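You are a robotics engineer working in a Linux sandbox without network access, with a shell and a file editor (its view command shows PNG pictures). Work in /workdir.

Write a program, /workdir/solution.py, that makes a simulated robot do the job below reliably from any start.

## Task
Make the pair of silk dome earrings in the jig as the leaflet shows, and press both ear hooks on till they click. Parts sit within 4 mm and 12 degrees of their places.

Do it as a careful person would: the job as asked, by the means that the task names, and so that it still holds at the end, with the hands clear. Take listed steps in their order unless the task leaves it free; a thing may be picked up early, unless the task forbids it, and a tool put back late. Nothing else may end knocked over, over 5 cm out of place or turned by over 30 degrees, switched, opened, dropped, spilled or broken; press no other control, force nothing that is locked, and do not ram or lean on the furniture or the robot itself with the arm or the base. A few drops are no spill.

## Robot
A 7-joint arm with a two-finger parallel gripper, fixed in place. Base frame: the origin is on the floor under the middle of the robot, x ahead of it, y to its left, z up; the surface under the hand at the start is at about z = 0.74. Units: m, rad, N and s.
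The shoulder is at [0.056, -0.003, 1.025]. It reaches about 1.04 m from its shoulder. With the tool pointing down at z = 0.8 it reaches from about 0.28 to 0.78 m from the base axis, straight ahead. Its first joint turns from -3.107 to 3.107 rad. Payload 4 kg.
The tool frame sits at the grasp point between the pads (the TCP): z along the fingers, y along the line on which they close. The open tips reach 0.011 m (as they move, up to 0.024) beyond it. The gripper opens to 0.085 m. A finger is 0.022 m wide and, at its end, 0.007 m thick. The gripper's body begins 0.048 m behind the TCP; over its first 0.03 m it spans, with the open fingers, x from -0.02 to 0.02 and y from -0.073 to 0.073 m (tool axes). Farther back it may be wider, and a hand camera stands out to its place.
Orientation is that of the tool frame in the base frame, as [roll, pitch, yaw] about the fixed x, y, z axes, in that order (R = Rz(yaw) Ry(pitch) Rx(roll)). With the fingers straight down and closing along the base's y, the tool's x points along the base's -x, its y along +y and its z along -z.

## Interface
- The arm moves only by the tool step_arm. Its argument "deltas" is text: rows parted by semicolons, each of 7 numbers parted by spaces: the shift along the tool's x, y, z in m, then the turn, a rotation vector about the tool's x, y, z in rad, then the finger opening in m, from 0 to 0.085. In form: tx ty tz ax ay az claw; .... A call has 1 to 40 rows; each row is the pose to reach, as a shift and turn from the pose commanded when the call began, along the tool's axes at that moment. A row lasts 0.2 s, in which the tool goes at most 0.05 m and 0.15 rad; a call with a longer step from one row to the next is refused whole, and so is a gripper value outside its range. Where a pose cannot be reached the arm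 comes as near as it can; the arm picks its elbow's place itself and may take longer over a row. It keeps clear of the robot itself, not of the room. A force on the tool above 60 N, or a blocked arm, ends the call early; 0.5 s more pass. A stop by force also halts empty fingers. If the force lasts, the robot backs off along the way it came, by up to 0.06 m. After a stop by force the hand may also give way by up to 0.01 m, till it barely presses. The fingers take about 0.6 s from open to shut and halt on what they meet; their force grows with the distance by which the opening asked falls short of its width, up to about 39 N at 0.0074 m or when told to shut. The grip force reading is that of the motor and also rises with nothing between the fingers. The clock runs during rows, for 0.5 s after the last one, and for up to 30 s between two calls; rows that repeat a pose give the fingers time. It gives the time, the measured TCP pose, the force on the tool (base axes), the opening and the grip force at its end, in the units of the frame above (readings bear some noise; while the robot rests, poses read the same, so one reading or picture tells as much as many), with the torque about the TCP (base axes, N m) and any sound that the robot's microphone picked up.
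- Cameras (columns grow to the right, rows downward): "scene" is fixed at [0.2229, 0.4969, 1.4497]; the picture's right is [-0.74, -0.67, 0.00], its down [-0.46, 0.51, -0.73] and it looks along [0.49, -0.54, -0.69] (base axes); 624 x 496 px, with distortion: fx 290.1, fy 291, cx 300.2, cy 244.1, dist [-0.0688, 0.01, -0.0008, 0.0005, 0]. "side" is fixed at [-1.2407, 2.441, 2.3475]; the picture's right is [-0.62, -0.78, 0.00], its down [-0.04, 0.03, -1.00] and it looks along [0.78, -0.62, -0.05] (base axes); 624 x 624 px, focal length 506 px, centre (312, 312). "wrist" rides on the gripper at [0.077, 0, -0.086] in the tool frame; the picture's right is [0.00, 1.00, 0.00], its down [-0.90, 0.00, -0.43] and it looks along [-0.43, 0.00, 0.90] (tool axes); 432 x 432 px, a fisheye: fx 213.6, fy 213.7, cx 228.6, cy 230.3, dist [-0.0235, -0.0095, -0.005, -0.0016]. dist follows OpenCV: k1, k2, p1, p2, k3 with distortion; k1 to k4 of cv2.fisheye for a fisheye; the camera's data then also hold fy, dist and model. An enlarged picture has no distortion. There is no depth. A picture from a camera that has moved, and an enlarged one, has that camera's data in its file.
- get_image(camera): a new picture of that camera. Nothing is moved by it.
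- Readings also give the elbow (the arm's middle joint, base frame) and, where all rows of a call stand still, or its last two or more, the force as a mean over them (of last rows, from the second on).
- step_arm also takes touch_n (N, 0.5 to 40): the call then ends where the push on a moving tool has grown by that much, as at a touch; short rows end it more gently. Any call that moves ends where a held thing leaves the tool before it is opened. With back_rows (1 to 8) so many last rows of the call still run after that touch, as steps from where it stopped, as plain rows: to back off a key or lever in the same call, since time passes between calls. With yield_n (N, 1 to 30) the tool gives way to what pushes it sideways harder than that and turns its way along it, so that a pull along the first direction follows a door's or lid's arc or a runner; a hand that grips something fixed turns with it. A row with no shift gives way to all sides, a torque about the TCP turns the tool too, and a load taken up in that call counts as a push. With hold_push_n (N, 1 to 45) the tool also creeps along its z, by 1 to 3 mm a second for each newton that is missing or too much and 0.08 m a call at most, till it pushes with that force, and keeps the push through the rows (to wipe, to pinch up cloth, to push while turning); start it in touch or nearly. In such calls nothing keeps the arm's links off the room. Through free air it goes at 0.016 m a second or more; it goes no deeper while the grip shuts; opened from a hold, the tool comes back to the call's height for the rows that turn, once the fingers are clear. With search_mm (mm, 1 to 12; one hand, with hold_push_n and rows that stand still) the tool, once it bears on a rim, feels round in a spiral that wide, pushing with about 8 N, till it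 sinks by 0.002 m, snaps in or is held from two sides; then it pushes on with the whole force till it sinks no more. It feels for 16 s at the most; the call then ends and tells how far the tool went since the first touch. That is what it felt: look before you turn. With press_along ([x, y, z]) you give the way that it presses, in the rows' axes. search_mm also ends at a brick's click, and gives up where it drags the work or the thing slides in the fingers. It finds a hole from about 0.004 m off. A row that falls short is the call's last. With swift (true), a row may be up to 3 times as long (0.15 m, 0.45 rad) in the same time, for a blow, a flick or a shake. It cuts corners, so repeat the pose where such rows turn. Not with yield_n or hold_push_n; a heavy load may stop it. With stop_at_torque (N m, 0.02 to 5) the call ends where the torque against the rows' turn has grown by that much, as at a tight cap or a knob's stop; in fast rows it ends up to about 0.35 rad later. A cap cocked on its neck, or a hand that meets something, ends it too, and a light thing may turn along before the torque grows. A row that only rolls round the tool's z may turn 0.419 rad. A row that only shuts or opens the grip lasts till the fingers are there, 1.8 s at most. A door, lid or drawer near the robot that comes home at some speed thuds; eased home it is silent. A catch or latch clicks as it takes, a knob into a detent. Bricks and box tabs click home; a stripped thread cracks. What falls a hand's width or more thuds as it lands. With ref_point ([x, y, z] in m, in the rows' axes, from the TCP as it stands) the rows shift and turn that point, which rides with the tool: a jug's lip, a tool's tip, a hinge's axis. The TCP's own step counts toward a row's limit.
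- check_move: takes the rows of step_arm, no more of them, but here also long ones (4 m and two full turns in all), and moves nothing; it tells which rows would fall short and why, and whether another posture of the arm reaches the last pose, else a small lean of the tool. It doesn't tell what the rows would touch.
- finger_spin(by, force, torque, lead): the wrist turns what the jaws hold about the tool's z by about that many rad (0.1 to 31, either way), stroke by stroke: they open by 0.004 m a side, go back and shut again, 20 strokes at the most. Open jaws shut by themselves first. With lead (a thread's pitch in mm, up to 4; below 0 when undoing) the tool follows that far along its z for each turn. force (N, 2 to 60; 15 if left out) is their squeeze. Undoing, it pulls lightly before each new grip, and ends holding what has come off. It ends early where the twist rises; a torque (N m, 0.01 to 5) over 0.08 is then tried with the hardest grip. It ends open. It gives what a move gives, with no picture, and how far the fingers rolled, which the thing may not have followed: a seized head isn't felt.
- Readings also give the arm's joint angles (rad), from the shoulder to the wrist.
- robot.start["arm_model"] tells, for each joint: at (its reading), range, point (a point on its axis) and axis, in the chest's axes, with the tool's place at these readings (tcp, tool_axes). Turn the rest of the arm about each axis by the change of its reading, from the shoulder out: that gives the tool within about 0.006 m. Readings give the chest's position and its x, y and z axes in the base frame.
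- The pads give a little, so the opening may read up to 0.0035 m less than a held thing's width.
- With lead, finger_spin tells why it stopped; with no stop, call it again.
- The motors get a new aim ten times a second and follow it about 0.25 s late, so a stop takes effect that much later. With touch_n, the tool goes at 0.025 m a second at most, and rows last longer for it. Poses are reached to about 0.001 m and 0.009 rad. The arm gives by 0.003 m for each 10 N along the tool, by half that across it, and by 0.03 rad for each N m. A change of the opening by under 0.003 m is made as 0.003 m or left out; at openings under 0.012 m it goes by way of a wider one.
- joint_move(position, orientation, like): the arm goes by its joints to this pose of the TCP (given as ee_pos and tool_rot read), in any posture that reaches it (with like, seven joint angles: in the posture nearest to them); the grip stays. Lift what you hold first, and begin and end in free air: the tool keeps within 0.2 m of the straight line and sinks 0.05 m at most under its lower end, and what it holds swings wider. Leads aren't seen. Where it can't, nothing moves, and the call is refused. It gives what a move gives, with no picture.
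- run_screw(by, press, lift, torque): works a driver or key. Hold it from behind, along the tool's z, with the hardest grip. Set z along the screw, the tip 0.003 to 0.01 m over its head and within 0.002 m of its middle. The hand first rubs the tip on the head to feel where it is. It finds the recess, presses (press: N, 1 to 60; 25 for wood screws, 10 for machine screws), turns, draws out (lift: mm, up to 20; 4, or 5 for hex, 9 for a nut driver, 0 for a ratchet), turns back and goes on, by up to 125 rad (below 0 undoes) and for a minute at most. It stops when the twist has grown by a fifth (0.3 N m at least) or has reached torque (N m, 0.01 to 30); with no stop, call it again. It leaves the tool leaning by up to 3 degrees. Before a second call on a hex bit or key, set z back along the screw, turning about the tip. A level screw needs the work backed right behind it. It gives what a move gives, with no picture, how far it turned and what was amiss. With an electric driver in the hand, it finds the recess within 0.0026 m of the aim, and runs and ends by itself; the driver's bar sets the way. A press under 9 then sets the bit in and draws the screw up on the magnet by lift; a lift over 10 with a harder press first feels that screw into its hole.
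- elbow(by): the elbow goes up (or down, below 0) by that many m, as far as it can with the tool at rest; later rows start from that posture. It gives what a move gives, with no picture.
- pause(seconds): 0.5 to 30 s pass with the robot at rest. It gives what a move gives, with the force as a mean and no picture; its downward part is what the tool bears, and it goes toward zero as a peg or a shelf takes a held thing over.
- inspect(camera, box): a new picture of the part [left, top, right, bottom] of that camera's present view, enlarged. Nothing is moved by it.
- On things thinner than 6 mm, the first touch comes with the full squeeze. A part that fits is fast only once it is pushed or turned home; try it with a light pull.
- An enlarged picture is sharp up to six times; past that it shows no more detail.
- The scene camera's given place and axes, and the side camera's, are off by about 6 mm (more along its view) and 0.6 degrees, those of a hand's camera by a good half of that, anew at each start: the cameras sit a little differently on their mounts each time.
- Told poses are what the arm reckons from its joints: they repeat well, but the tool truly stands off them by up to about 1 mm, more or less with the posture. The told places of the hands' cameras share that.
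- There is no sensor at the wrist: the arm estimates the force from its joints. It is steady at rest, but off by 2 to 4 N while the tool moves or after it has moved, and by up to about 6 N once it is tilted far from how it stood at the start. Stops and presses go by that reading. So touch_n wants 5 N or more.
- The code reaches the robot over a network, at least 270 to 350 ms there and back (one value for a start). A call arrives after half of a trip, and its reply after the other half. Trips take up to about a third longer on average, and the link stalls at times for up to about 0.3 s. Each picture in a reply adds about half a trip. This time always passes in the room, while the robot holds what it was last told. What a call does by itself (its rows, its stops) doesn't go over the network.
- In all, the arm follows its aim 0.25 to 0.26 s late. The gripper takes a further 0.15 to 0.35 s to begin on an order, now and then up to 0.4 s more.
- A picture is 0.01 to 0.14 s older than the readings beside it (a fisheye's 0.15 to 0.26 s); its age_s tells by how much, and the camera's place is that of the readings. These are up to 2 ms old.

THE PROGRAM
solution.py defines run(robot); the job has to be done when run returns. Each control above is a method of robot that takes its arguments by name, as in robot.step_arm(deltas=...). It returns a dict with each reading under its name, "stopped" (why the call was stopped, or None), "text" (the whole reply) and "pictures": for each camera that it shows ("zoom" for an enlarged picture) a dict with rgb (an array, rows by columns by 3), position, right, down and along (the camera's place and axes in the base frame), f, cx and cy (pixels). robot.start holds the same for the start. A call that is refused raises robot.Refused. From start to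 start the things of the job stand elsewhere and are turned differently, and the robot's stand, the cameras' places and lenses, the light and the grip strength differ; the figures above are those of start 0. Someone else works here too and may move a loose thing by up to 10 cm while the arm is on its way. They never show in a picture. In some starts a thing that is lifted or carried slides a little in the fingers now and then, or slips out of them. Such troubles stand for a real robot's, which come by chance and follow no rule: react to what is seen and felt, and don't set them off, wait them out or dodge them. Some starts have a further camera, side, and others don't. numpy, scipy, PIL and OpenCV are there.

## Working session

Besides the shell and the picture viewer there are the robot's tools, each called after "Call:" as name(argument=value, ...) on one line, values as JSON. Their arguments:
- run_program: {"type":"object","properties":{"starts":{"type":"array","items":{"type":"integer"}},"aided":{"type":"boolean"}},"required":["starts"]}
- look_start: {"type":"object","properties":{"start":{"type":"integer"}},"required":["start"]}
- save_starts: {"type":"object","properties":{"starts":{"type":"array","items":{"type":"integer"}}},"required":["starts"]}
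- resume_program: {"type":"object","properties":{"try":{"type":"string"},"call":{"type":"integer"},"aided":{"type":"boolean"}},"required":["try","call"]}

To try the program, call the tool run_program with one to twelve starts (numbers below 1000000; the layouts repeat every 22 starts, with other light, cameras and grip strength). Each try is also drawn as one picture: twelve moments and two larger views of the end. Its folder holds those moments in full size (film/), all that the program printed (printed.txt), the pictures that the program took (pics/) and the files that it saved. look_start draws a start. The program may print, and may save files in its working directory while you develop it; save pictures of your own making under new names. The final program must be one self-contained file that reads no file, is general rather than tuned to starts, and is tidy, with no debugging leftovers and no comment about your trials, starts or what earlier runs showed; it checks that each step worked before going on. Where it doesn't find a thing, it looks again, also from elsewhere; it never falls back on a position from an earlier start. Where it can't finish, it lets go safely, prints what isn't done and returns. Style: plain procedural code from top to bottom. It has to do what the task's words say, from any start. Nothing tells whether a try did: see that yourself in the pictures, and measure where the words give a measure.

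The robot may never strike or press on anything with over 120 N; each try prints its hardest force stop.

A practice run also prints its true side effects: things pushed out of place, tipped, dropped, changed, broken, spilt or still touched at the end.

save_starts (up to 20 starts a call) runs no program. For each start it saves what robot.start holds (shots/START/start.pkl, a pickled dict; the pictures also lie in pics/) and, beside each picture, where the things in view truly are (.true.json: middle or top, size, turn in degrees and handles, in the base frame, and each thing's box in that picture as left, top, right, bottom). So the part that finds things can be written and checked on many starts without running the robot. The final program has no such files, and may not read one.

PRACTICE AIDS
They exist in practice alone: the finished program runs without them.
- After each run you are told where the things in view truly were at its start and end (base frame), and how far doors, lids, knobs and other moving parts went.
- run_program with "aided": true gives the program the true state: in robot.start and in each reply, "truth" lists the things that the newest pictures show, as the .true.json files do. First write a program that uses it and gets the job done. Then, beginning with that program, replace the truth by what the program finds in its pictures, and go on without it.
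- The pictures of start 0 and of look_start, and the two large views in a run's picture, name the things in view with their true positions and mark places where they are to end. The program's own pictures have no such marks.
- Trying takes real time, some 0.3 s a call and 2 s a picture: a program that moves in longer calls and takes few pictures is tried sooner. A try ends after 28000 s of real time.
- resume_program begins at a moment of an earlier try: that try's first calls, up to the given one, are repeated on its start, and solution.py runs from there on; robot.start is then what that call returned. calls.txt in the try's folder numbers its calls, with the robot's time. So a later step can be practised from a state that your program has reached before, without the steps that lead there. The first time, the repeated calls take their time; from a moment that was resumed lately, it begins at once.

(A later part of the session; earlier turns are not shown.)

View /workdir/runs/032_start293/film.png

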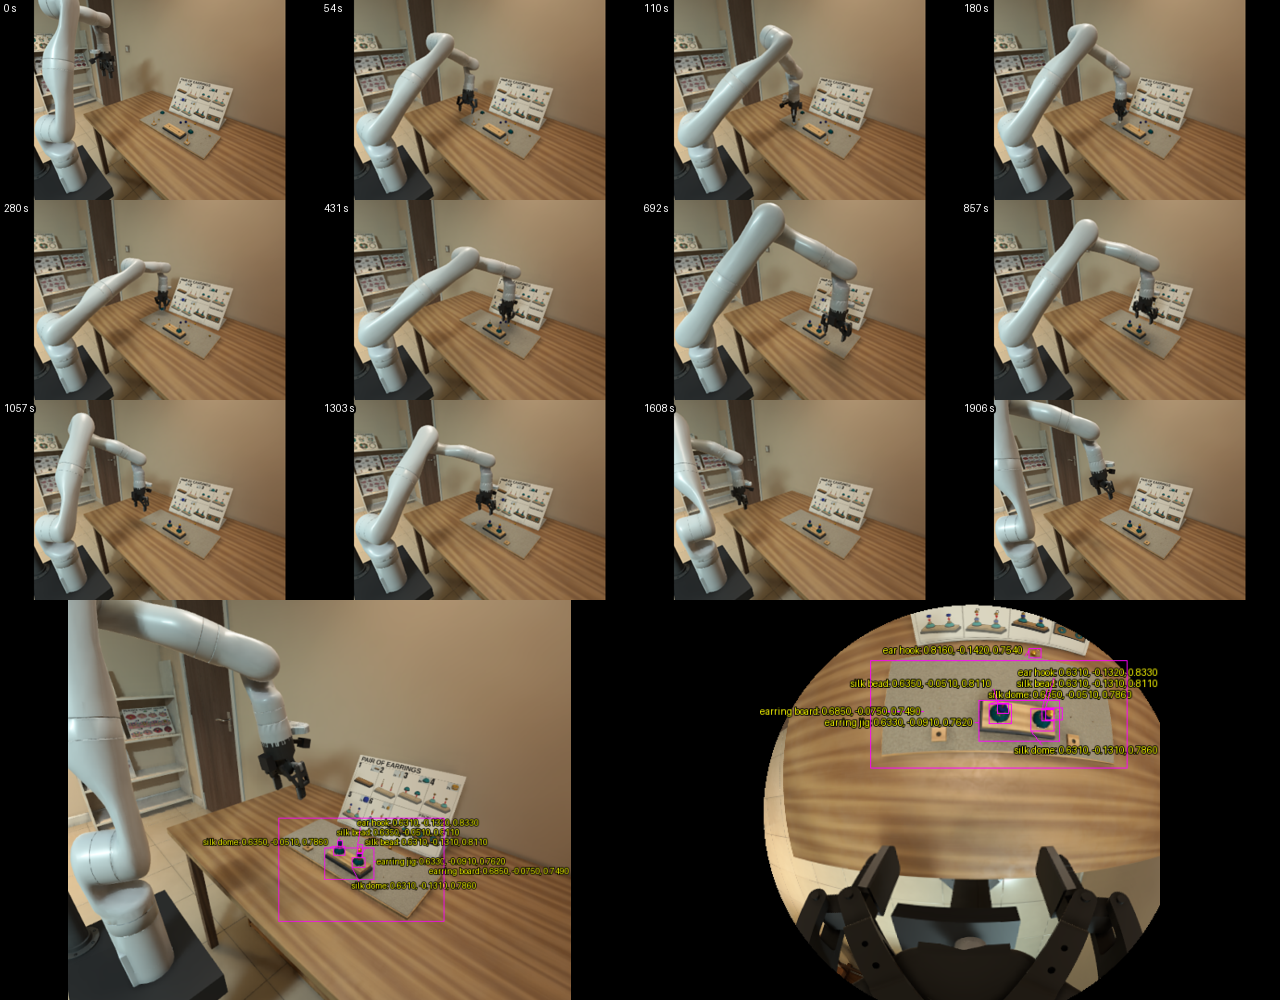

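```bash
cd /workdir && cat dev/src/15_*.py dev/src/30_*.py dev/src/40_*.py
```

```text
# ---------------------------------------------------------------- the things
# A part's frame has its origin in the middle of the foot and z along the pin. Profiles are in mm.

def rings(*profile):
    """Points on a body of revolution, from (height, radius) pairs."""
    angles = np.linspace(0, 2 * np.pi, 32, endpoint=False)
    return MM * np.array([(r * np.cos(a), r * np.sin(a), h) for h, r in profile for a in angles])


def balls(points, radius):
    """Spheres (x, y, z, radius) round the points."""
    return np.c_[points, np.full(len(points), radius * MM)]


def on_axis(*heights):
    return MM * np.outer(heights, UP)


def block(half_x, half_y, *heights):
    return MM * np.array([(x, y, z) for x in (-half_x, half_x) for y in (-half_y, half_y) for z in heights])


def shaft(bottom):
    return rings((bottom, 1.15), (61.5, 1.15), (64, 0.1))


BOARD_HALF = np.array([0.12, 0.26])
BOARD_THICKNESS = 11 * MM
LEAFLET_LEAN = np.radians(27)
JIG_HALF = MM * np.array([75, 32, 11.5])
HOLES = MM * np.array([(-40, 0, 23), (40, 0, 23)])
HOLE_DEPTH = 11 * MM
HOOK_WIRE = MM * np.array([(0, 0, h) for h in (16, 17.5, 19, 20.5, 22)]
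                          + [(4.6 - 4.6 * np.cos(a), 0, 23.6 + 4.6 * np.sin(a)) for a in np.linspace(0, np.pi, 7)]
                          + [(9.2, 0, h) for h in (22, 20.5, 19, 17.5)])
DOME_ARC = np.linspace(0.08, 1.5, 9)
DOME_RIM = rings((0, 17.6))  # shows only from below
DOME_ASLANT = np.radians(151)  # a tilt at which a fallen dome lies still
DOME_CAP = 18.5 * MM  # the height at which a pin meets the hole in the dome's top


def grip(height, width, depth, squeeze):
    """Where a thing is held, its width there, how far the tips reach past that, and the opening to ask for."""
    return SimpleNamespace(height=height * MM, width=width * MM, depth=depth * MM, squeeze=squeeze * MM)


# For each kind: its height, the height of its thickest piece, its seat above the pin's foot, its grip,
# its outlines by colour, its gold wire if it has one, and spheres that fill it.
KINDS = {
    "jig": SimpleNamespace(
        colour="light", height=23 * MM, middle=11.5 * MM, seat=None, grip=grip(7, 64, 5, 0), wire=None,
        outlines=[("light", [block(70, 27.2, 23)]), ("light", [block(70, 27.2, 13.5, 23)]),
                  ("dark", [block(74.8, 31.5, 1, 13.5)]), ("dark", [rings((0, 4.3)) + hole for hole in HOLES])],
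        spheres=balls(np.vstack([block(x, y, 6, 17) for x in (14, 41, 69) for y in (9, 26)]), 6)),
    "pin": SimpleNamespace(
        colour="gold", height=64 * MM, middle=24 * MM, seat=0.0, grip=grip(26, 8.2, 7, 0), wire=None,
        outlines=[("gold", [rings((16.5, 3), (29.7, 4)), shaft(29.7)])],
        spheres=np.vstack([balls(on_axis(4.4, 11, 19, 26), 4.4), balls(on_axis(34, 41, 48, 55, 62.5), 1.5)])),
    "dome": SimpleNamespace(
        colour="teal", height=20.3 * MM, middle=9 * MM, seat=13 * MM, grip=grip(5, 36, 3.6, 29),
        wire=rings((18.1, 8.6)),
        outlines=[("teal", [rings(*zip(3 + 17.3 * np.sin(DOME_ARC), 17.75 * np.cos(DOME_ARC)))])],
        spheres=np.vstack([balls(on_axis(10.2), 10.2), balls(rings((11, 6.5))[2::4], 7.3),
                           balls(rings((6, 12))[::4], 6)])),
    "spacer": SimpleNamespace(
        colour="gold", height=8 * MM, middle=4 * MM, seat=33 * MM, grip=grip(4, 13.7, 2.7, 6), wire=None,
        outlines=[("studded", [rings((0, 5.3), (3, 6.4), (5.5, 6.4), (8, 6.1))])],
        spheres=balls(rings((4, 3))[::4], 4)),
    "bead": SimpleNamespace(
        colour="blue", height=14 * MM, middle=7 * MM, seat=41 * MM, grip=grip(7, 16.5, 5.5, 11), wire=None,
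        outlines=[("blue", [rings((0, 5), (1.2, 7), (3.5, 8), (7, 8.4), (10.5, 8), (12.8, 7), (14, 5))])],
        spheres=balls(rings((7, 1.4))[::4], 7)),
    "hook": SimpleNamespace(
        colour="gold", height=29 * MM, middle=6.5 * MM, seat=55 * MM, grip=grip(7.2, 13, 5, 0), wire=HOOK_WIRE,
        outlines=[("gold", [rings((0, 4.9), (1.5, 6.25), (10.6, 6.25), (13.5, 3))])],
        spheres=np.vstack([balls(on_axis(6.3), 6.3), balls(HOOK_WIRE[1::2], 0.6)])),
}
ORDER = ("pin", "dome", "spacer", "bead", "hook")
REVERSIBLE = ("spacer", "bead")
HOOK_FLAT = np.pi / 8  # the hook's barrel has eight flats, the first at this angle from its wire
FINGER_GAP = 9 * MM
RELEASE_GAP = 15 * MM


def pose(kind, c, R):
    return SimpleNamespace(kind=kind, c=c, R=R)


def placed(points, part):
    return points @ part.R.T + part.c


def with_axis(axis):
    """A frame whose z is the axis and whose y is level."""
    return about_z(heading(axis)) @ about_y(angle_between(axis, UP))


def reversed_part(part):
    return pose(part.kind, placed(KINDS[part.kind].height * UP, part), part.R @ about_y(np.pi))


def moved(part, change, pivot):
    """The part shifted by change[:3] and turned by change[3:] about the point of its axis at height `pivot`."""
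    R = turn(change[3:]) @ part.R
    return pose(part.kind, part.c + change[:3] + pivot * (part.R[:, 2] - R[:, 2]), R)


def in_tool(part, p, R):
    return pose(part.kind, R.T @ (part.c - p), R.T @ part.R)


def in_room(held):
    return pose(held.kind, S.p + S.R @ held.c, S.R @ held.R)


# ---------------------------------------------------------------- taking pictures

def camera_axes(picture):
    axes = np.column_stack([picture["right"], picture["down"], picture["along"]])
    return Rotation.from_matrix(axes).as_matrix()


def measure_camera(start):
    """The wrist camera's lens and its told place on the hand."""
    S.lens = start["pictures"]["wrist"]
    S.mount_R = S.R.T @ camera_axes(S.lens)
    S.mount_error = np.zeros(6)
    S.sightings = [np.c_[0.3 * np.eye(3), np.zeros((3, 4))]]
    as_view(S.lens)


def camera_pose(view, error=None):
    """Place and axes of the camera for a view, corrected for the error of its mount."""
    error = S.mount_error if error is None else error
    return view.position + view.axes @ error[:3], view.axes @ turn(error[3:])


def project(view, points, error=None):
    position, axes = camera_pose(view, error)
    q = (np.atleast_2d(points) - position) @ axes
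    lens = view.lens
    if lens.get("model") != "fisheye":
        return q[:, :2] / q[:, 2:] * lens["f"] + [lens["cx"], lens["cy"]]
    radius = np.maximum(np.hypot(q[:, 0], q[:, 1]), 1e-9)
    angle = np.arctan2(radius, q[:, 2])
    bent = angle * np.polyval(list(lens["dist"])[::-1] + [1], angle ** 2)
    return q[:, :2] * (bent / radius)[:, None] * [lens["f"], lens["fy"]] + [lens["cx"], lens["cy"]]


def ray(view, pixel):
    """Origin and direction of the line of sight through a pixel of an enlarged view."""
    position, axes = camera_pose(view)
    lens = view.lens
    return position, unit(axes @ [pixel[0] - lens["cx"], pixel[1] - lens["cy"], lens["f"]])


def pixels_per_metre(view, point):
    position, axes = camera_pose(view)
    return view.lens["f"] / ((point - position) @ axes[:, 2])


def as_view(picture):
    """A picture with the camera's pose, from which the newest pose of the tool follows.

    The position readings are off by a constant. All pictures together tell that from the camera's place on the hand.
    """
    position, axes = np.array(picture["position"]), camera_axes(picture)
    S.R = axes @ S.mount_R.T
    S.sightings.append(np.c_[np.eye(3), S.R, position - S.reading])
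    rows = np.vstack(S.sightings)
    S.reading_error, S.mount_p = np.linalg.lstsq(rows[:, :6], rows[:, 6], rcond=None)[0].reshape(2, 3)
    S.p = position - S.R @ S.mount_p
    return SimpleNamespace(lens=picture, rgb=picture["rgb"].astype(np.float32), position=position, axes=axes, maps={})


def wide_view():
    if S.width < 0.08:
        set_fingers(0.085)
    return as_view(S.robot.get_image(camera="wrist")["pictures"]["wrist"])


def close_view(target, radius):
    """An enlarged picture of what lies within `radius` of a point."""
    here = SimpleNamespace(lens=S.lens, position=S.p + S.R @ S.mount_p, axes=S.R @ S.mount_R)
    half = np.clip(1.05 * S.lens["f"] * radius / np.linalg.norm(target - camera_pose(here)[0]), 36, 130)
    size = np.array(S.lens["rgb"].shape[1::-1])
    centre = np.clip(project(here, target)[0], half, size - half)
    box = [int(v) for v in np.r_[centre - half, centre + half]]
    return as_view(S.robot.inspect(camera="wrist", box=box)["pictures"]["zoom"])


def viewpoints(target, R, distance, slant):
    """Two free tool positions from which the target is seen past the fingers, or None."""
    spheres, solids, found = moving_spheres(), obstacles(), []
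    for side in (slant, -slant):
        sight = R @ unit([-0.9 * slant, side, 1])
        for d in np.arange(distance, distance + 0.11, 0.012):
            p = target - d * sight - R @ S.mount_p
            if reachable(p, R) and clearance(p, R, spheres, solids) > 0.016:
                found.append(p)
                break
        else:
            return None
    return sorted(found, key=lambda p: np.linalg.norm(p - S.p))


def effort(p, R):
    """How much the hand has to turn to get to a pose."""
    return abs(wrist_swing(S.p, S.R, p, R)) + angle_between(S.R[:, 2], R[:, 2])


def handy_orientations(target, side):
    """Orientations to look from, the nearest to an upright hand at a heading first."""
    options = [(abs(offset) + 5 * tilt, hand(side + offset, tilt))
               for offset in np.radians(np.arange(-180, 180, 30)) for tilt in (0, 0.3, 0.55)]
    return [R for cost, R in sorted(options, key=lambda o: o[0] + 0.6 * abs(joints_for(target, o[1])[6]))]


def stereo_views(target, radius, distance=0.17, slant=0.4, orientations=None, aside=0.0):
    """Two enlarged pictures of a point from different sides; `aside` turns the hand from its present heading."""
    for R in orientations or handy_orientations(target, lean_and_side(S.R)[1] + aside):
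        places = viewpoints(target, R, distance, slant)
        if places:
            views = []
            for p in places:
                travel(p, R, rest=3)
                views.append(close_view(target, radius))
            return views
    raise Setback("there is no place to look from")


# ---------------------------------------------------------------- colours and outlines

ANY_WAY = np.diag([0.02, 0.02, 0.02, 1, 1, 1])


def tints(rgb):
    """Red over green and green over blue, on a log scale, and both zero on the board's grey mat."""
    level = np.log(rgb + 8)
    return level[..., 0] - level[..., 1] - S.cast[0], level[..., 1] - level[..., 2] - S.cast[1]


def colour_maps(rgb):
    """For each colour of the job, a map that goes from 0 outside to 1 inside."""
    smooth = cv2.GaussianBlur(rgb, (0, 0), 0.8)
    red, green = tints(smooth)
    bright = smooth > np.maximum(0.95 * smooth.max(axis=(0, 1)), 190)
    red = np.where(bright[..., 0], np.maximum(red, 0.1), red)
    shaded = np.log((smooth[..., 1] + 1.5) / (smooth[..., 0] + 1.5)) * (smooth[..., 1] < 10)
    maps = {"gold": np.minimum((green - red) / 0.5, (red + 0.35) / 0.2),
            "teal": np.minimum(np.maximum(-red, shaded) / 0.7, (green + 0.55) / 0.2),
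            "blue": -green / 0.7,
            "brown": red / 0.2}
    maps = {name: np.clip(values, 0, 1).astype(np.float32) for name, values in maps.items()}
    maps["light"] = np.log(smooth[..., 0] + 8) / 0.5
    maps["dark"] = -maps["light"]
    # A burnt-out patch that is bordered by gold is a glint on gold.
    glints, count = ndimage.label(bright[..., 1])
    borders = (cv2.dilate(glints.astype(np.float32), disc(3)).astype(int) * (glints == 0)).ravel()
    beside = cv2.dilate(maps["gold"], disc(11)).ravel() > 0.5
    share = np.bincount(borders, beside, count + 1) / (np.bincount(borders, None, count + 1) + 4)
    share[0] = 0
    maps["gold"][cv2.dilate(share[glints], disc(3)) > 0.4] = 1
    return maps


def colour_map(view, colour):
    maps = view.maps
    if not maps:
        maps.update(colour_maps(view.rgb))
    if colour == "studded" and colour not in maps:  # gold, with the gaps that stones leave in it closed
        maps[colour] = cv2.morphologyEx(np.uint8(255 * maps["gold"]), cv2.MORPH_CLOSE, disc(61)) / np.float32(255)
    if colour == "wire" and colour not in maps:  # gold, or a thin streak of light
        streaks = cv2.morphologyEx(np.log(cv2.GaussianBlur(view.rgb, (0, 0), 0.8) + 40), cv2.MORPH_TOPHAT, disc(11))
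        maps[colour] = np.maximum(maps["gold"], np.clip((streaks[..., 1:].max(axis=2) - 0.15) / 0.2, 0, 1))
    return maps[colour]


def sample(image, pixels):
    pixels = pixels.astype(np.float32)
    return cv2.remap(image, pixels[..., 0], pixels[..., 1], cv2.INTER_LINEAR)


def disc(diameter):
    return cv2.getStructuringElement(cv2.MORPH_ELLIPSE, (int(diameter) // 2 * 2 + 1,) * 2)


def outline(view, pieces, part):
    """Points (in the part's frame) on the outline of convex pieces, and the outward normals in the picture."""
    hulls, points, normals, owner = [], [], [], []
    for index, piece in enumerate(pieces):
        pixels = project(view, placed(piece, part))
        loop = cv2.convexHull(pixels.astype(np.float32), returnPoints=False)[:, 0]
        loop = np.r_[loop, loop[0]]
        sides = np.diff(pixels[loop], axis=0)
        along = np.r_[0, np.cumsum(np.linalg.norm(sides, axis=1))]
        at = np.arange(0.5, along[-1], max(4.0, along[-1] / 120))
        tangents = sides[np.searchsorted(along, at) - 1]
        points.append(np.column_stack([np.interp(at, along, piece[loop, k]) for k in range(3)]))
        normals.append(tangents[:, ::-1] * [1, -1] / np.linalg.norm(tangents, axis=1)[:, None])
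        owner.append(np.full(len(at), index))
        hulls.append(pixels[loop].astype(np.float32))
    points, normals, owner = np.vstack(points), np.vstack(normals), np.concatenate(owner)
    free = [all(cv2.pointPolygonTest(hull, tuple(pixel), True) < -1 for k, hull in enumerate(hulls) if k != own)
            for pixel, own in zip(project(view, placed(points, part)), owner)]
    return points[free], normals[free]


def centre_line(view, wire, part):
    """The points of a wire and its normals in the picture."""
    tangents = np.gradient(project(view, placed(wire, part)), axis=0)
    return wire, tangents[:, ::-1] * [1, -1] / np.maximum(np.linalg.norm(tangents, axis=1), 1e-6)[:, None]


def seek(view, image, points, normals, part, reach, thin):
    """Looks along each normal for the nearest edge, or for the middle of a thin line."""
    pixels = project(view, placed(points, part))
    seen = np.all((pixels > 3) & (pixels < np.array(image.shape[::-1]) - 4), axis=1)
    points, normals, pixels = points[seen], normals[seen], pixels[seen]
    if not seen.any():
        return SimpleNamespace(view=view, points=points, normals=normals, pixels=pixels, shift=np.zeros(0), count=0)
    scale = pixels_per_metre(view, part.c)
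    offsets = np.arange(-int(reach * scale) - 2, int(reach * scale) + 3, 1.0)

    def at(more):
        return sample(image, pixels[:, None] + (offsets + more)[:, None] * normals[:, None])

    flank = 1.2 * MM * scale
    response = (at(-1) + at(0) + at(1)) / 3 - np.maximum(at(-flank), at(flank)) if thin else at(-1.5) - at(1.5)
    weighted = np.tanh(response) * np.exp(-(offsets / offsets[-1]) ** 2)
    best = np.argmax(weighted[:, 1:-1], axis=1) + 1
    before, peak, after = (response[np.arange(len(best)), best + k] for k in (-1, 0, 1))
    shift = offsets[best] + np.clip((after - before) / np.maximum(2 * (2 * peak - before - after), 1e-3), -1, 1)
    ok = peak > 0.2
    masked = thin & (np.maximum(at(-flank), at(flank))[:, len(offsets) // 2] > 0.6)
    return SimpleNamespace(view=view, points=points[ok], normals=normals[ok], count=np.sum(ok | ~masked),
                           shift=shift[ok] / scale, pixels=(pixels + shift[:, None] * normals)[ok])


def edges(views, shape, part, reach):
    """What the pictures show near the outline of a shape at the part's pose."""
    found = []
    for view in views:
        if part.kind == "dome" and (camera_pose(view)[0] - part.c) @ part.R[:, 2] < 0:
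            found.append(seek(view, colour_map(view, "teal"), *outline(view, [DOME_RIM], part), part, reach, False))
            continue
        for colour, pieces in shape.outlines:
            found.append(seek(view, colour_map(view, colour), *outline(view, pieces, part), part, reach, False))
        if shape.wire is not None:
            image = colour_map(view, "wire" if part.kind == "hook" else "gold")
            found.append(seek(view, image, *centre_line(view, shape.wire, part), part, reach, True))
    return found


def misses(found, part, error=None):
    """Distances, in pixels, between found edges and the outline at a pose."""
    return np.concatenate([np.sum((project(e.view, placed(e.points, part), error) - e.pixels) * e.normals, axis=1)
                           for e in found])


def fit(views, part, shape=None, reach=3 * MM, ways=ANY_WAY):
    """Fits a part's pose to pictures. Each row of `ways` is a shift and turn by which it may well be off.

    The result's `match` is the share of its outline that the pictures confirm.
    """
    shape = shape or KINDS[part.kind]
    amounts, ways = np.zeros(len(ways)), np.array(ways)
    for width in (reach, reach, max(reach / 2, MM), 1.2 * MM, 0.8 * MM):
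        found = edges(views, shape, moved(part, amounts @ ways, shape.middle), width)
        if sum(len(e.points) for e in found) < 10:
            break
        soft = max(1.0, 0.25 * width * pixels_per_metre(views[0], part.c))

        def residuals(x):
            off = misses(found, moved(part, x @ ways, shape.middle)) / soft
            return np.r_[soft * np.sign(off) * np.sqrt(np.log1p(off ** 2)), 3 * x]

        amounts = least_squares(residuals, amounts, x_scale=0.1, max_nfev=8).x
    result = moved(part, amounts @ ways, shape.middle)
    found = edges(views, shape, result, 0.8 * MM)
    result.match = sum(np.exp(-(e.shift / (0.5 * MM)) ** 2).sum() for e in found) / max(sum(e.count for e in found), 1)
    return result


def silhouette(view, part, grow):
    """The pixels that a part covers, with a border."""
    shape, mask = KINDS[part.kind], np.zeros(view.rgb.shape[:2], np.uint8)
    for piece in shape.outlines[0][1]:
        cv2.fillConvexPoly(mask, cv2.convexHull(project(view, placed(piece, part)).round().astype(np.int32)), 1)
    if shape.wire is not None:
        cv2.polylines(mask, [project(view, placed(shape.wire, part)).round().astype(np.int32)], False, 1, 3)
    return cv2.dilate(mask, disc(2 * grow * pixels_per_metre(view, part.c))) > 0


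def explained(views, part):
    """The share of its colour, close round a part, that the part accounts for."""
    shares = []
    for view in views:
        colour = colour_map(view, KINDS[part.kind].colour)
        own, around = (colour[silhouette(view, part, grow * MM)].sum() for grow in (0.6, 3))
        shares.append(own / (around + 1))
    return np.mean(shares)


def filled(views, part):
    """The share of a part's silhouette that has its colour."""
    return np.mean([colour_map(view, KINDS[part.kind].colour)[silhouette(view, part, 0)].sum()
                    / (silhouette(view, part, 0).sum() + 1) for view in views])


def crossing(rays):
    """The point nearest to several lines of sight."""
    flats = [np.eye(3) - np.outer(d, d) for _, d in rays]
    return np.linalg.solve(sum(flats), sum(F @ origin for F, (origin, _) in zip(flats, rays)))


def core(view, colour, near):
    """The middle pixel of the thickest patch of a colour near a point, or None."""
    scale = pixels_per_metre(view, near)
    mask = cv2.morphologyEx(np.uint8(colour_map(view, colour) > 0.5), cv2.MORPH_CLOSE, disc(2.5 * MM * scale))
    depth = cv2.distanceTransform(np.uint8(ndimage.binary_fill_holes(mask)), cv2.DIST_L2, 5) / scale
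    peaks = np.argwhere((depth == ndimage.maximum_filter(depth, int(14 * MM * scale))) & (depth > 2.2 * MM))[:, ::-1]
    gaps = np.linalg.norm(peaks - project(view, near), axis=1)
    if not len(peaks) or gaps.min() > 0.05 * scale:
        return None
    column, row = peaks[np.argmin(gaps)]
    patches = ndimage.label(depth > 0.8 * depth[row, column])[0]
    return np.argwhere(patches == patches[row, column]).mean(axis=0)[::-1]


def wire_guesses(views, kind, middle):
    """Orientations of a pin or a hook at which its thin piece falls on something thin and gold."""
    marks = HOOK_WIRE if kind == "hook" else on_axis(*range(34, 64, 3))
    headings = np.linspace(0, 2 * np.pi, 36, endpoint=False)
    axes = [about_z(a) @ about_y(lean) for lean in np.radians(np.arange(0, 121, 8)) for a in headings]
    options = np.array([R @ about_z(a) for R in axes for a in headings[::2 if kind == "hook" else 36]])
    points = (middle + (marks - KINDS[kind].middle * UP) @ options.transpose(0, 2, 1)).reshape(-1, 3)
    score = 0
    for view in views:
        scale = pixels_per_metre(view, middle)
        thin = cv2.morphologyEx(colour_map(view, "wire"), cv2.MORPH_TOPHAT, disc(5 * MM * scale))
        thin = cv2.GaussianBlur(cv2.dilate(thin, disc(1.5 * MM * scale)), (0, 0), MM * scale)
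        score = score + sample(thin, project(view, points).reshape(len(options), -1, 2)).mean(axis=1)
    lying = np.abs(options[:, 2, 2]) < 0.15
    return options[np.r_[np.argsort(-score)[[0, 3, 12]], np.argmax(score * lying)]]


def fit_kind(views, kind, middle):
    """The best pose of a kind of part whose thickest piece is at a point."""
    def best(orientations, ways):
        tries = [fit(views, pose(kind, middle - KINDS[kind].middle * R[:, 2], R), ways=ways) for R in orientations]
        return max(tries, key=lambda part: part.match - 0.08 * (kind == "hook" and 0.2 < part.R[2, 2] < 0.95))

    if kind in ("pin", "hook"):
        return best(wire_guesses(views, kind, middle), ANY_WAY)
    headings = np.radians([0, 45, 90, 135])
    if kind == "dome":
        upright = best([np.eye(3)] + [about_z(2 * a) @ about_y(0.6) for a in headings], ANY_WAY)
        fallen = [fit(views, pose(kind, middle, about_z(2 * a) @ about_y(lean)), reach=5 * MM)
                  for a in headings for lean in (2.1, 2.6)]
        return max([upright] + fallen, key=lambda part: part.match - 0.1 * (part is not upright))
    # A round part most likely stands or lies flat; a leaning pose has to fit clearly better.
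    standing = best([np.eye(3)], ANY_WAY[:3])
    lying = best([about_z(a) @ about_y(np.pi / 2) for a in headings], ANY_WAY[[0, 1, 2, 5]])
    flat = standing if standing.match > lying.match - 0.02 else lying
    leaning = best([flat.R] + [about_z(2 * a) @ about_y(0.7) for a in headings], ANY_WAY)
    return leaning if leaning.match > flat.match + 0.1 else flat


def recognise(views, colour, near):
    """The part of a colour that two pictures show near a point, or None."""
    cores = [core(view, colour, near) for view in views]
    if any(pixel is None for pixel in cores):
        return None
    middle = crossing([ray(view, pixel) for view, pixel in zip(views, cores)])
    tries = [fit_kind(views, kind, middle) for kind in ORDER if KINDS[kind].colour == colour]
    return max(tries, key=lambda part: part.match * explained(views, part) ** 2
               - 0.04 * min(abs(height_above_ground(part)) / MM, 4))


def solve_mount(pairs, pins):
    """Finds the error of the camera's mount from pairs of pictures of one pin; returns the misfit left."""
    shape = KINDS["pin"]
    pin = pose("pin", np.mean([own.c for own in pins], axis=0), pins[0].R)
    pins = [pose("pin", own.c, turn(shortest_turn(pin.R[:, 2], own.R[:, 2])) @ pin.R) for own in pins]
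    for _ in range(3):
        found = [e for views, own in zip(pairs, pins) for e in edges(views, shape, own, 1.5 * MM)]

        def residuals(x):
            spin = x[3:6] @ pin.R[:, 2]
            return np.r_[misses(found, moved(pin, x[:6], 0), x[6:]), spin, x[6:9] / 0.002, x[9:] / 0.003]

        scales = ([MM] * 3 + [0.01] * 3) * 2
        x = least_squares(residuals, np.r_[np.zeros(6), S.mount_error], loss="soft_l1", x_scale=scales).x
        pin, S.mount_error = moved(pin, x[:6], 0), x[6:]
        pins = [pin] * len(pairs)
    return max(np.linalg.norm(placed(0.04 * UP, fit(views, pin)) - placed(0.04 * UP, pin)) for views in pairs)
```

```bash
cd /workdir && cat dev/src/50_*.py dev/src/60_*.py
```

```text
# ---------------------------------------------------------------- what is on the table

def ground():
    """The table and the board."""
    board = np.r_[S.board.c[:2], S.table_z]
    return [solid([0.7, 0, S.table_z - 0.1], [1, 1, 0.1]),
            solid(board, np.r_[BOARD_HALF + MM, BOARD_THICKNESS], S.board.R)]


def over_board(points, margin=0.0):
    return np.all(np.abs((points - S.board.c) @ S.board.R)[..., :2] < BOARD_HALF - margin, axis=-1)


def height_above_ground(part):
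    return clearance(part.c, part.R, KINDS[part.kind].spheres, ground())


def middle_of(thing):
    return placed(KINDS[thing.kind].middle * UP, thing) if thing.kind else thing.c


def bulk(thing):
    """The solids that stand for a thing; one that is only known by its colour gets a generous column."""
    if thing.kind is None:
        radius, height = {"gold": (0.012, 0.045), "teal": (0.022, 0.0), "blue": (0.012, 0.0)}[thing.colour]
        return [solid(thing.c, [0, 0, height], radius=radius)]
    if thing.kind == "jig":
        return [solid(middle_of(thing), JIG_HALF, thing.R)]
    return [solid(sphere[:3], radius=sphere[3] + 0.5 * MM) for sphere in placed_spheres(thing)]


def assembled():
    return [part for station in S.stations for part in station.parts]


def obstacles(but=None):
    solids = ground() + S.stands + S.clutter + S.bumps
    if S.leaflet is not None:
        face = S.leaflet.R @ about_y(LEAFLET_LEAN)
        solids.append(solid(S.leaflet.c + face @ [0.05, 0, 0.15], [0.05, S.leaflet.half, 0.15], face, 0.004))
    for thing in S.loose + assembled() + [S.jig]:
        if thing is not None and thing is not but:
            solids += bulk(thing)
    for station in S.stations:
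        if station.doubt:  # it is not known what stands there
            solids.append(solid(placed(HOLES[station.hole] + 0.035 * UP, S.jig), [0, 0, 0.035], radius=0.016))
    return np.array(solids)


def clutter_round(views, part):
    """Solids for what both pictures show close to a part: other parts, and the little pegs on the mat."""
    middle = middle_of(part)
    level = S.table_z + 3 * MM + BOARD_THICKNESS * over_board(middle)
    steps = np.arange(-0.036, 0.036, 0.5 * MM)
    points = np.stack(np.meshgrid(middle[0] + steps, middle[1] + steps, [level], indexing="ij"), axis=-1)[:, :, 0]
    tall, low, hidden = [], [], []
    for view in views:
        pixels = project(view, points.reshape(-1, 3)).reshape(points.shape[:2] + (2,))
        colours = np.max([colour_map(view, colour) for colour in ("gold", "teal", "blue")], axis=0)
        own = silhouette(view, part, (3 if part.kind == "dome" else 1.5) * MM)
        hidden.append(sample(np.float32(own), pixels) > 0.5)
        tall.append((sample(colours, pixels) > 0.8) & ~hidden[-1])
        low.append((sample(colour_map(view, "brown"), pixels) > 0.75) & over_board(points, 0.008) & ~hidden[-1])
    solids = []
    for seen, height, least in ((tall, 0.014, 60), (low, 2.5 * MM, 6)):
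        labels, count = ndimage.label(np.all(np.logical_or(seen, hidden), axis=0) & np.any(seen, axis=0))
        for patch in (points[labels == k] for k in range(1, count + 1)):
            if len(patch) >= least:
                centre, size, angle = cv2.minAreaRect(patch[:, :2].astype(np.float32))
                half = np.r_[np.divide(size, 2), height]
                solids.append(solid(np.r_[centre, level], half, about_z(np.radians(angle))))
    return solids


def plan_view(view, z, cell):
    """A wide view redrawn as seen from straight above: the points of a level, their pixels, and which are seen."""
    xs, ys = np.arange(0.28, 1.0, cell), np.arange(-0.6, 0.6, cell)
    points = np.stack(np.meshgrid(xs, ys, [z], indexing="ij"), axis=-1)[:, :, 0]
    position, axes = camera_pose(view)
    sight = points - position
    from_hand = sight @ view.axes @ S.mount_R.T
    seen = (sight @ axes[:, 2] > 0.52 * np.linalg.norm(sight, axis=2)) & (from_hand[..., 0] > -0.63 * from_hand[..., 2])
    pixels = np.full(points.shape[:2] + (2,), -9.0)
    pixels[seen] = project(view, points[seen])
    return points, pixels, seen & np.all((pixels > 1) & (pixels < np.array(view.rgb.shape[1::-1]) - 2), axis=2)


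def grey_patches(view, z, cell):
    """The points of each large patch that is not wood: the mat, the leaflet, the floor."""
    points, pixels, seen = plan_view(view, z, cell)
    rgb = sample(view.rgb, pixels)
    red = tints(cv2.GaussianBlur(rgb, (0, 0), 1))[0]
    red -= np.median(red[seen])
    levels = np.clip(128 + 600 * red[seen], 0, 255).astype(np.uint8)
    limit = (cv2.threshold(levels, 0, 255, cv2.THRESH_OTSU)[0] - 128) / 600
    grey = seen & (red < limit) & (rgb[..., 0] > 0.45 * np.median(rgb[seen, 0]))
    labels, count = ndimage.label(ndimage.binary_opening(grey, disc(0.01 / cell)))
    return [points[labels == k] for k in range(1, count + 1) if np.sum(labels == k) * cell ** 2 > 0.002]


def fullest_stretch(values, half):
    """The middle of the stretch of a given half length that holds most values, and how many it holds."""
    values = np.sort(values)
    middles = np.arange(values[0], values[-1], 0.5 * MM)
    counts = np.searchsorted(values, middles + half) - np.searchsorted(values, middles - half)
    counts = ndimage.gaussian_filter1d(counts.astype(float), 6)
    return middles[counts.argmax()], counts.max()


def find_board(view):
    """Looks for the board in a wide view, and takes its mat as the measure of grey."""
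    cell = 2 * MM
    for patch in grey_patches(view, S.table_z + BOARD_THICKNESS, cell):
        options = [about_z(angle) for angle in np.radians(np.arange(-30, 30, 0.25))]
        fits = np.array([[fullest_stretch(patch @ R[:, k], BOARD_HALF[k] - 3 * MM) for k in (0, 1)] for R in options])
        best = fits[:, :, 1].sum(axis=1).argmax()
        inside = fits[best, :, 1].min()
        if inside * cell ** 2 > 0.75 * 4 * np.prod(BOARD_HALF) and inside > 0.85 * len(patch):
            S.board = SimpleNamespace(c=options[best] @ np.r_[fits[best, :, 0], S.table_z], R=options[best])
            S.cast = S.cast + np.median(tints(sample(view.rgb, project(view, patch[::20])[None])), axis=(1, 2))
            return True
    return False


def find_leaflet(views):
    """Fits a line to the foot of the leaflet, which stands behind the board."""
    feet = []
    for view in views:
        for patch in grey_patches(view, S.table_z, 2 * MM):
            behind = patch[((patch - S.board.c) @ S.board.R)[:, 0] > BOARD_HALF[0] + 0.012]
            if len(behind) > 0.8 * len(patch):
                feet += [behind[behind[:, 1] == y][0] for y in np.unique(behind[:, 1])]
    S.leaflet = None
    if len(feet) > 40:
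        feet = np.array(feet)
        options = [(angle, level) for angle in np.radians(np.arange(-20, 20, 0.5))
                   for level in np.percentile(feet @ about_z(angle)[:, 0], np.arange(2, 50, 3))]
        near = [np.abs(feet @ about_z(angle)[:, 0] - level) < 0.004 for angle, level in options]
        best = np.argmax(np.sum(near, axis=1))
        R = about_z(options[best][0])
        foot = feet[near[best]] @ R
        ends = np.percentile(foot[:, 1], [0.5, 99.5])
        S.leaflet = SimpleNamespace(c=R @ [np.median(foot[:, 0]), ends.mean(), S.table_z], R=R, half=np.ptp(ends) / 2)


def hidden_by_leaflet(view, points):
    """Which points of the table a camera cannot see because the leaflet is in the way."""
    if S.leaflet is None:
        return np.zeros(points.shape[:-1], bool)
    face = S.leaflet.R @ about_y(LEAFLET_LEAN)
    eye, ends = (camera_pose(view)[0] - S.leaflet.c) @ face, (points - S.leaflet.c) @ face + [0.006, 0, 0]
    share = eye[0] / (eye[0] - np.maximum(ends[..., 0], 0))
    return (ends[..., 0] > 0) & (np.abs(eye[1] + share * (ends[..., 1] - eye[1])) < S.leaflet.half + 0.04)


def spot_jig(view):
    """Where a wide view shows two dark holes in a dark frame, and how clearly."""
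    cell = 2 * MM
    points, pixels, seen = plan_view(view, S.table_z + 0.028, cell)
    marks = cv2.morphologyEx(sample(colour_map(view, "light"), pixels), cv2.MORPH_BLACKHAT, disc(0.022 / cell))
    silk = sample(cv2.dilate(colour_map(view, "teal") + colour_map(view, "blue"), disc(5)), pixels) > 0.4
    marks = np.minimum(marks, 1.2) * (seen & ~silk & ~hidden_by_leaflet(view, points))
    marks = cv2.dilate(marks, disc(3))
    offsets = np.stack(np.meshgrid(*[np.arange(-44, 45) * cell] * 2, [0], indexing="ij"), axis=-1)[:, :, 0]
    best = None
    for angle in np.radians(np.arange(0, 180, 4)):
        local = np.abs(offsets @ about_z(angle))
        edge = np.max(local[..., :2] - JIG_HALF[:2], axis=2)
        from_hole = np.hypot(local[..., 0] - HOLES[1, 0], local[..., 1])
        frame, holes, plate = np.abs(edge) < 3 * MM, from_hole < 4 * MM, (edge < -0.01) & (from_hole > 0.011)
        score = cv2.filter2D(marks, -1, frame / frame.sum() + 0.5 * holes / holes.sum() - 2 * plate / plate.sum())
        if best is None or score.max() > best.match:
            middle = points.reshape(-1, 3)[score.argmax()]
            best = SimpleNamespace(kind="jig", c=middle - KINDS["jig"].height * UP, R=about_z(angle), match=score.max())
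    return best


def find_hole(views, near):
    """The middle of the mouth of an empty hole of the jig near a point, or None."""
    rays = []
    for view in views:
        scale = pixels_per_metre(view, near)
        light = colour_map(view, "light")
        dark = cv2.GaussianBlur(cv2.morphologyEx(light, cv2.MORPH_BLACKHAT, np.ones((int(0.014 * scale),) * 2)),
                                (0, 0), 1.5 * MM * scale)
        pixels = np.stack(np.meshgrid(*map(np.arange, dark.shape[::-1])), axis=-1)
        dark[np.linalg.norm(pixels - project(view, near), axis=2) > 0.013 * scale] = 0
        if dark.max() < 0.6:
            return None
        patches = ndimage.label(dark > 0.4 * dark.max())[0]
        rays.append(ray(view, pixels[patches == patches.flat[dark.argmax()]].mean(axis=0)))
    return crossing(rays)


def fit_jig(views, rough):
    """The jig's pose from two enlarged pictures, or None; it may lean on the edge of the board."""
    holes = [find_hole(views, point) for point in placed(HOLES, rough)]
    if any(hole is None for hole in holes) or abs(np.linalg.norm(holes[1] - holes[0]) - 0.08) > 0.003:
        return None
    level = turn(shortest_turn(rough.R[:, 0], holes[1] - holes[0])) @ rough.R
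    rolled = [level @ turn([roll, 0, 0]) for roll in np.radians(np.arange(-21, 22, 7))]
    tries = [fit(views, pose("jig", np.mean(holes, axis=0) - R @ HOLES.mean(axis=0), R), reach=1.5 * MM)
             for R in rolled]
    return max(tries, key=lambda jig: jig.match)


def spot_parts(view, least):
    """Gold, teal and blue patches in a wide view: things of which only the colour and a line of sight are known."""
    cell, eye = 1.5 * MM, camera_pose(view)[0]
    points, pixels, seen = plan_view(view, S.table_z + 0.019, cell)
    seen &= ~hidden_by_leaflet(view, points) & (np.linalg.norm(points - eye, axis=2) < 0.36)
    seen &= sample(view.rgb[..., 1] + view.rgb[..., 2], pixels) > 20
    spots = []
    for colour, size in (("gold", 3 * MM), ("teal", 8 * MM), ("blue", 4 * MM)):
        strength = cv2.GaussianBlur(sample(colour_map(view, colour), pixels) * seen, (0, 0), size / cell)
        peaks = (strength == cv2.dilate(strength, disc(6 * size / cell))) & (strength > least)
        spots += [SimpleNamespace(kind=None, colour=colour, c=point, eye=eye) for point in points[peaks]]
    return spots


def same_thing(part, thing):
    """Whether a known part accounts for another part, or for a patch of colour."""
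    if thing.kind is not None:
        return np.linalg.norm(middle_of(part) - middle_of(thing)) < 0.008
    shape = KINDS[part.kind]
    aside = np.cross(placed(shape.spheres[:, :3], part) - thing.eye, unit(thing.c - thing.eye))
    return thing.colour == shape.colour and np.min(np.linalg.norm(aside, axis=1) - shape.spheres[:, 3]) < 0.005


# ---------------------------------------------------------------- finding things

def view_from_above(y):
    """A wide view of the whole work place."""
    p, R = np.array([0.47, y, S.table_z + 0.29]), hand(0, 0.25)
    if S.board is None:
        swing_to(p, R)
        glide(rest=1)
    else:
        travel(p, R, rest=2)
    return wide_view()


def get_bearings():
    """Finds the board, the leaflet and roughly the jig, and then the loose parts."""
    for y in (0, 0.18, -0.18):
        S.overview = view_from_above(y)
        if find_board(S.overview):
            break
    else:
        raise Setback("the board is not to be seen")
    find_leaflet([S.overview])
    S.jig = spot_jig(S.overview)
    survey()


def survey(wide=False):
    """Looks over the board, or with `wide` over all the table within reach, and lists the loose things."""
    rows = [(-0.24, 0.0)] * wide + [(-0.07, 0.0), (0.1, 0.15)]
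    columns = np.arange(-2, 3) * 0.2 if wide else np.arange(-1, 2) * 0.2
    if S.p[1] > S.board.c[1]:
        columns = columns[::-1]
    spots, S.survey = [], []
    for row, (ahead, tilt) in enumerate(rows):
        for left in columns[::(-1) ** row]:
            R = hand(0, tilt)
            p = within_reach(S.board.c + S.board.R @ [ahead, left, 0.23] - R @ S.mount_p, R)
            while clearance(p, R, moving_spheres(), obstacles()) < 0.02 and p[2] < S.table_z + 0.25:
                p = within_reach(p + [-0.01, 0, 0.01], R)
            travel(p, R, rest=2)
            S.survey.append(wide_view())
            spots += spot_parts(S.survey[-1], 0.3 if wide else 0.45)
    S.loose = [part for part in S.loose if part.kind and any(same_thing(part, spot) for spot in spots)]
    for spot in sorted(spots, key=lambda spot: flat_distance(spot.c, spot.eye)):
        if not any(same_thing(thing, spot) if thing.kind else thing.colour == spot.colour
                   and flat_distance(thing.c, spot.c) < 0.014 for thing in S.loose + assembled()):
            S.loose.append(spot)


def look_at(thing):
    """Looks closely at a loose thing and puts what it turns out to be in its place; returns that, or None."""
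    colour, near = KINDS[thing.kind].colour if thing.kind else thing.colour, middle_of(thing)
    try:
        for aside in (0, 1.6):
            views = stereo_views(near, 0.045, aside=aside)
            part = recognise(views, colour, near)
            if part is not None and part.match > 0.6:
                if np.linalg.norm(middle_of(part) - near) < 0.025:
                    break
                near = middle_of(part)
            elif all(core(view, colour, near) is None for view in views):
                break
    finally:
        S.loose = [other for other in S.loose if other is not thing]
    if part is None or part.match < 0.45 or any(same_thing(other, part) for other in assembled()):
        return None
    S.loose = [other for other in S.loose if not same_thing(part, other)] + [part]
    gap = height_above_ground(part)
    if S.calibrated and abs(gap) < 2.5 * MM and over_board(part.c, 0.015) == over_board(part.c, -0.05):
        S.table_z += gap
    if part.kind == "pin" and part.R[2, 2] > 0.9 and abs(gap) < 0.015:
        S.stands = [stand for stand in S.stands if flat_distance(stand, part.c) > 0.02]
        S.stands.append(solid(part.c, [0.016, 0.016, 0.008], S.board.R))
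    S.clutter = clutter_round(views, part)
    return part


def find(kind):
    """A loose part of a kind, just measured. What has fallen on the jig comes first, then what lies nearest."""
    def rank(thing):
        return S.jig is None or flat_distance(thing.c, S.jig.c) > 0.075, thing.kind is None, thing.c[0]

    for wide in (False, True, None):
        while options := [thing for thing in S.loose
                          if thing.kind == kind or not thing.kind and thing.colour == KINDS[kind].colour]:
            part = look_at(min(options, key=rank))
            if part is not None and part.kind == kind:
                return part
        if wide is not None:
            survey(wide)
    raise Setback(f"no {kind} is to be seen")


def calibrate():
    """Measures how the camera really sits on the hand, by looking at a pin from all round."""
    pin, pairs, pins = find("pin"), [], []
    middle = placed(KINDS["pin"].height / 2 * UP, pin)
    stances = [(-2.1, 0), (-0.9, 0.45), (0.3, -0.3), (1.5, 0.45), (2.1, 0)]
    for side, tilt in stances[::-1 if joints_for(S.p, S.R)[6] < 0 else 1]:
        R = hand(heading(middle) + side, tilt)
        if viewpoints(middle, R, 0.16, 0.4):
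            views = stereo_views(middle, 0.035, 0.16, orientations=[R])
            seen = recognise(views, "gold", middle_of(pin))
            if seen is not None and seen.kind == "pin" and seen.match > 0.55:
                pairs.append(views)
                pins.append(seen)
    if len(pairs) < 3 or solve_mount(pairs, pins) > 2.2 * MM:
        S.mount_error = np.zeros(6)
        raise Setback("the camera could not be calibrated")
    gap = height_above_ground(fit([view for views in pairs for view in views], pins[0], reach=0.008))
    S.table_z += gap * (abs(gap) < 0.008)
    find_board(S.overview)
    find_leaflet([S.overview] + S.survey)
    S.calibrated = True


def locate_jig():
    """Measures the jig's pose, first where it was last seen and then wherever a wide view shows it."""
    for y in (None, 0, 0.18, -0.18):
        rough = S.jig if y is None else spot_jig(view_from_above(y))
        if rough is None:
            continue
        if S.jig is not None and rough.R[:, 0] @ S.jig.R[:, 0] < 0:
            rough.R = rough.R @ about_z(np.pi)
        views = stereo_views(middle_of(rough), 0.1, 0.23, 0.33)
        jig = fit(views, fit(views, rough, reach=0.008)) if assembled() else fit_jig(views, rough)
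        if jig is not None and jig.match > 0.35:
            update_jig(jig)
            return
    raise Setback("the jig is not to be seen")


def carry_along(parts, old, new):
    """Moves parts, in the mind, together with a thing that was thought to be at one pose and is at another."""
    for part, own in [(part, in_tool(part, old.c, old.R)) for part in parts]:
        part.c, part.R = placed(own.c, new), new.R @ own.R


def update_jig(jig):
    carry_along(assembled(), S.jig, jig)
    S.jig = jig
```

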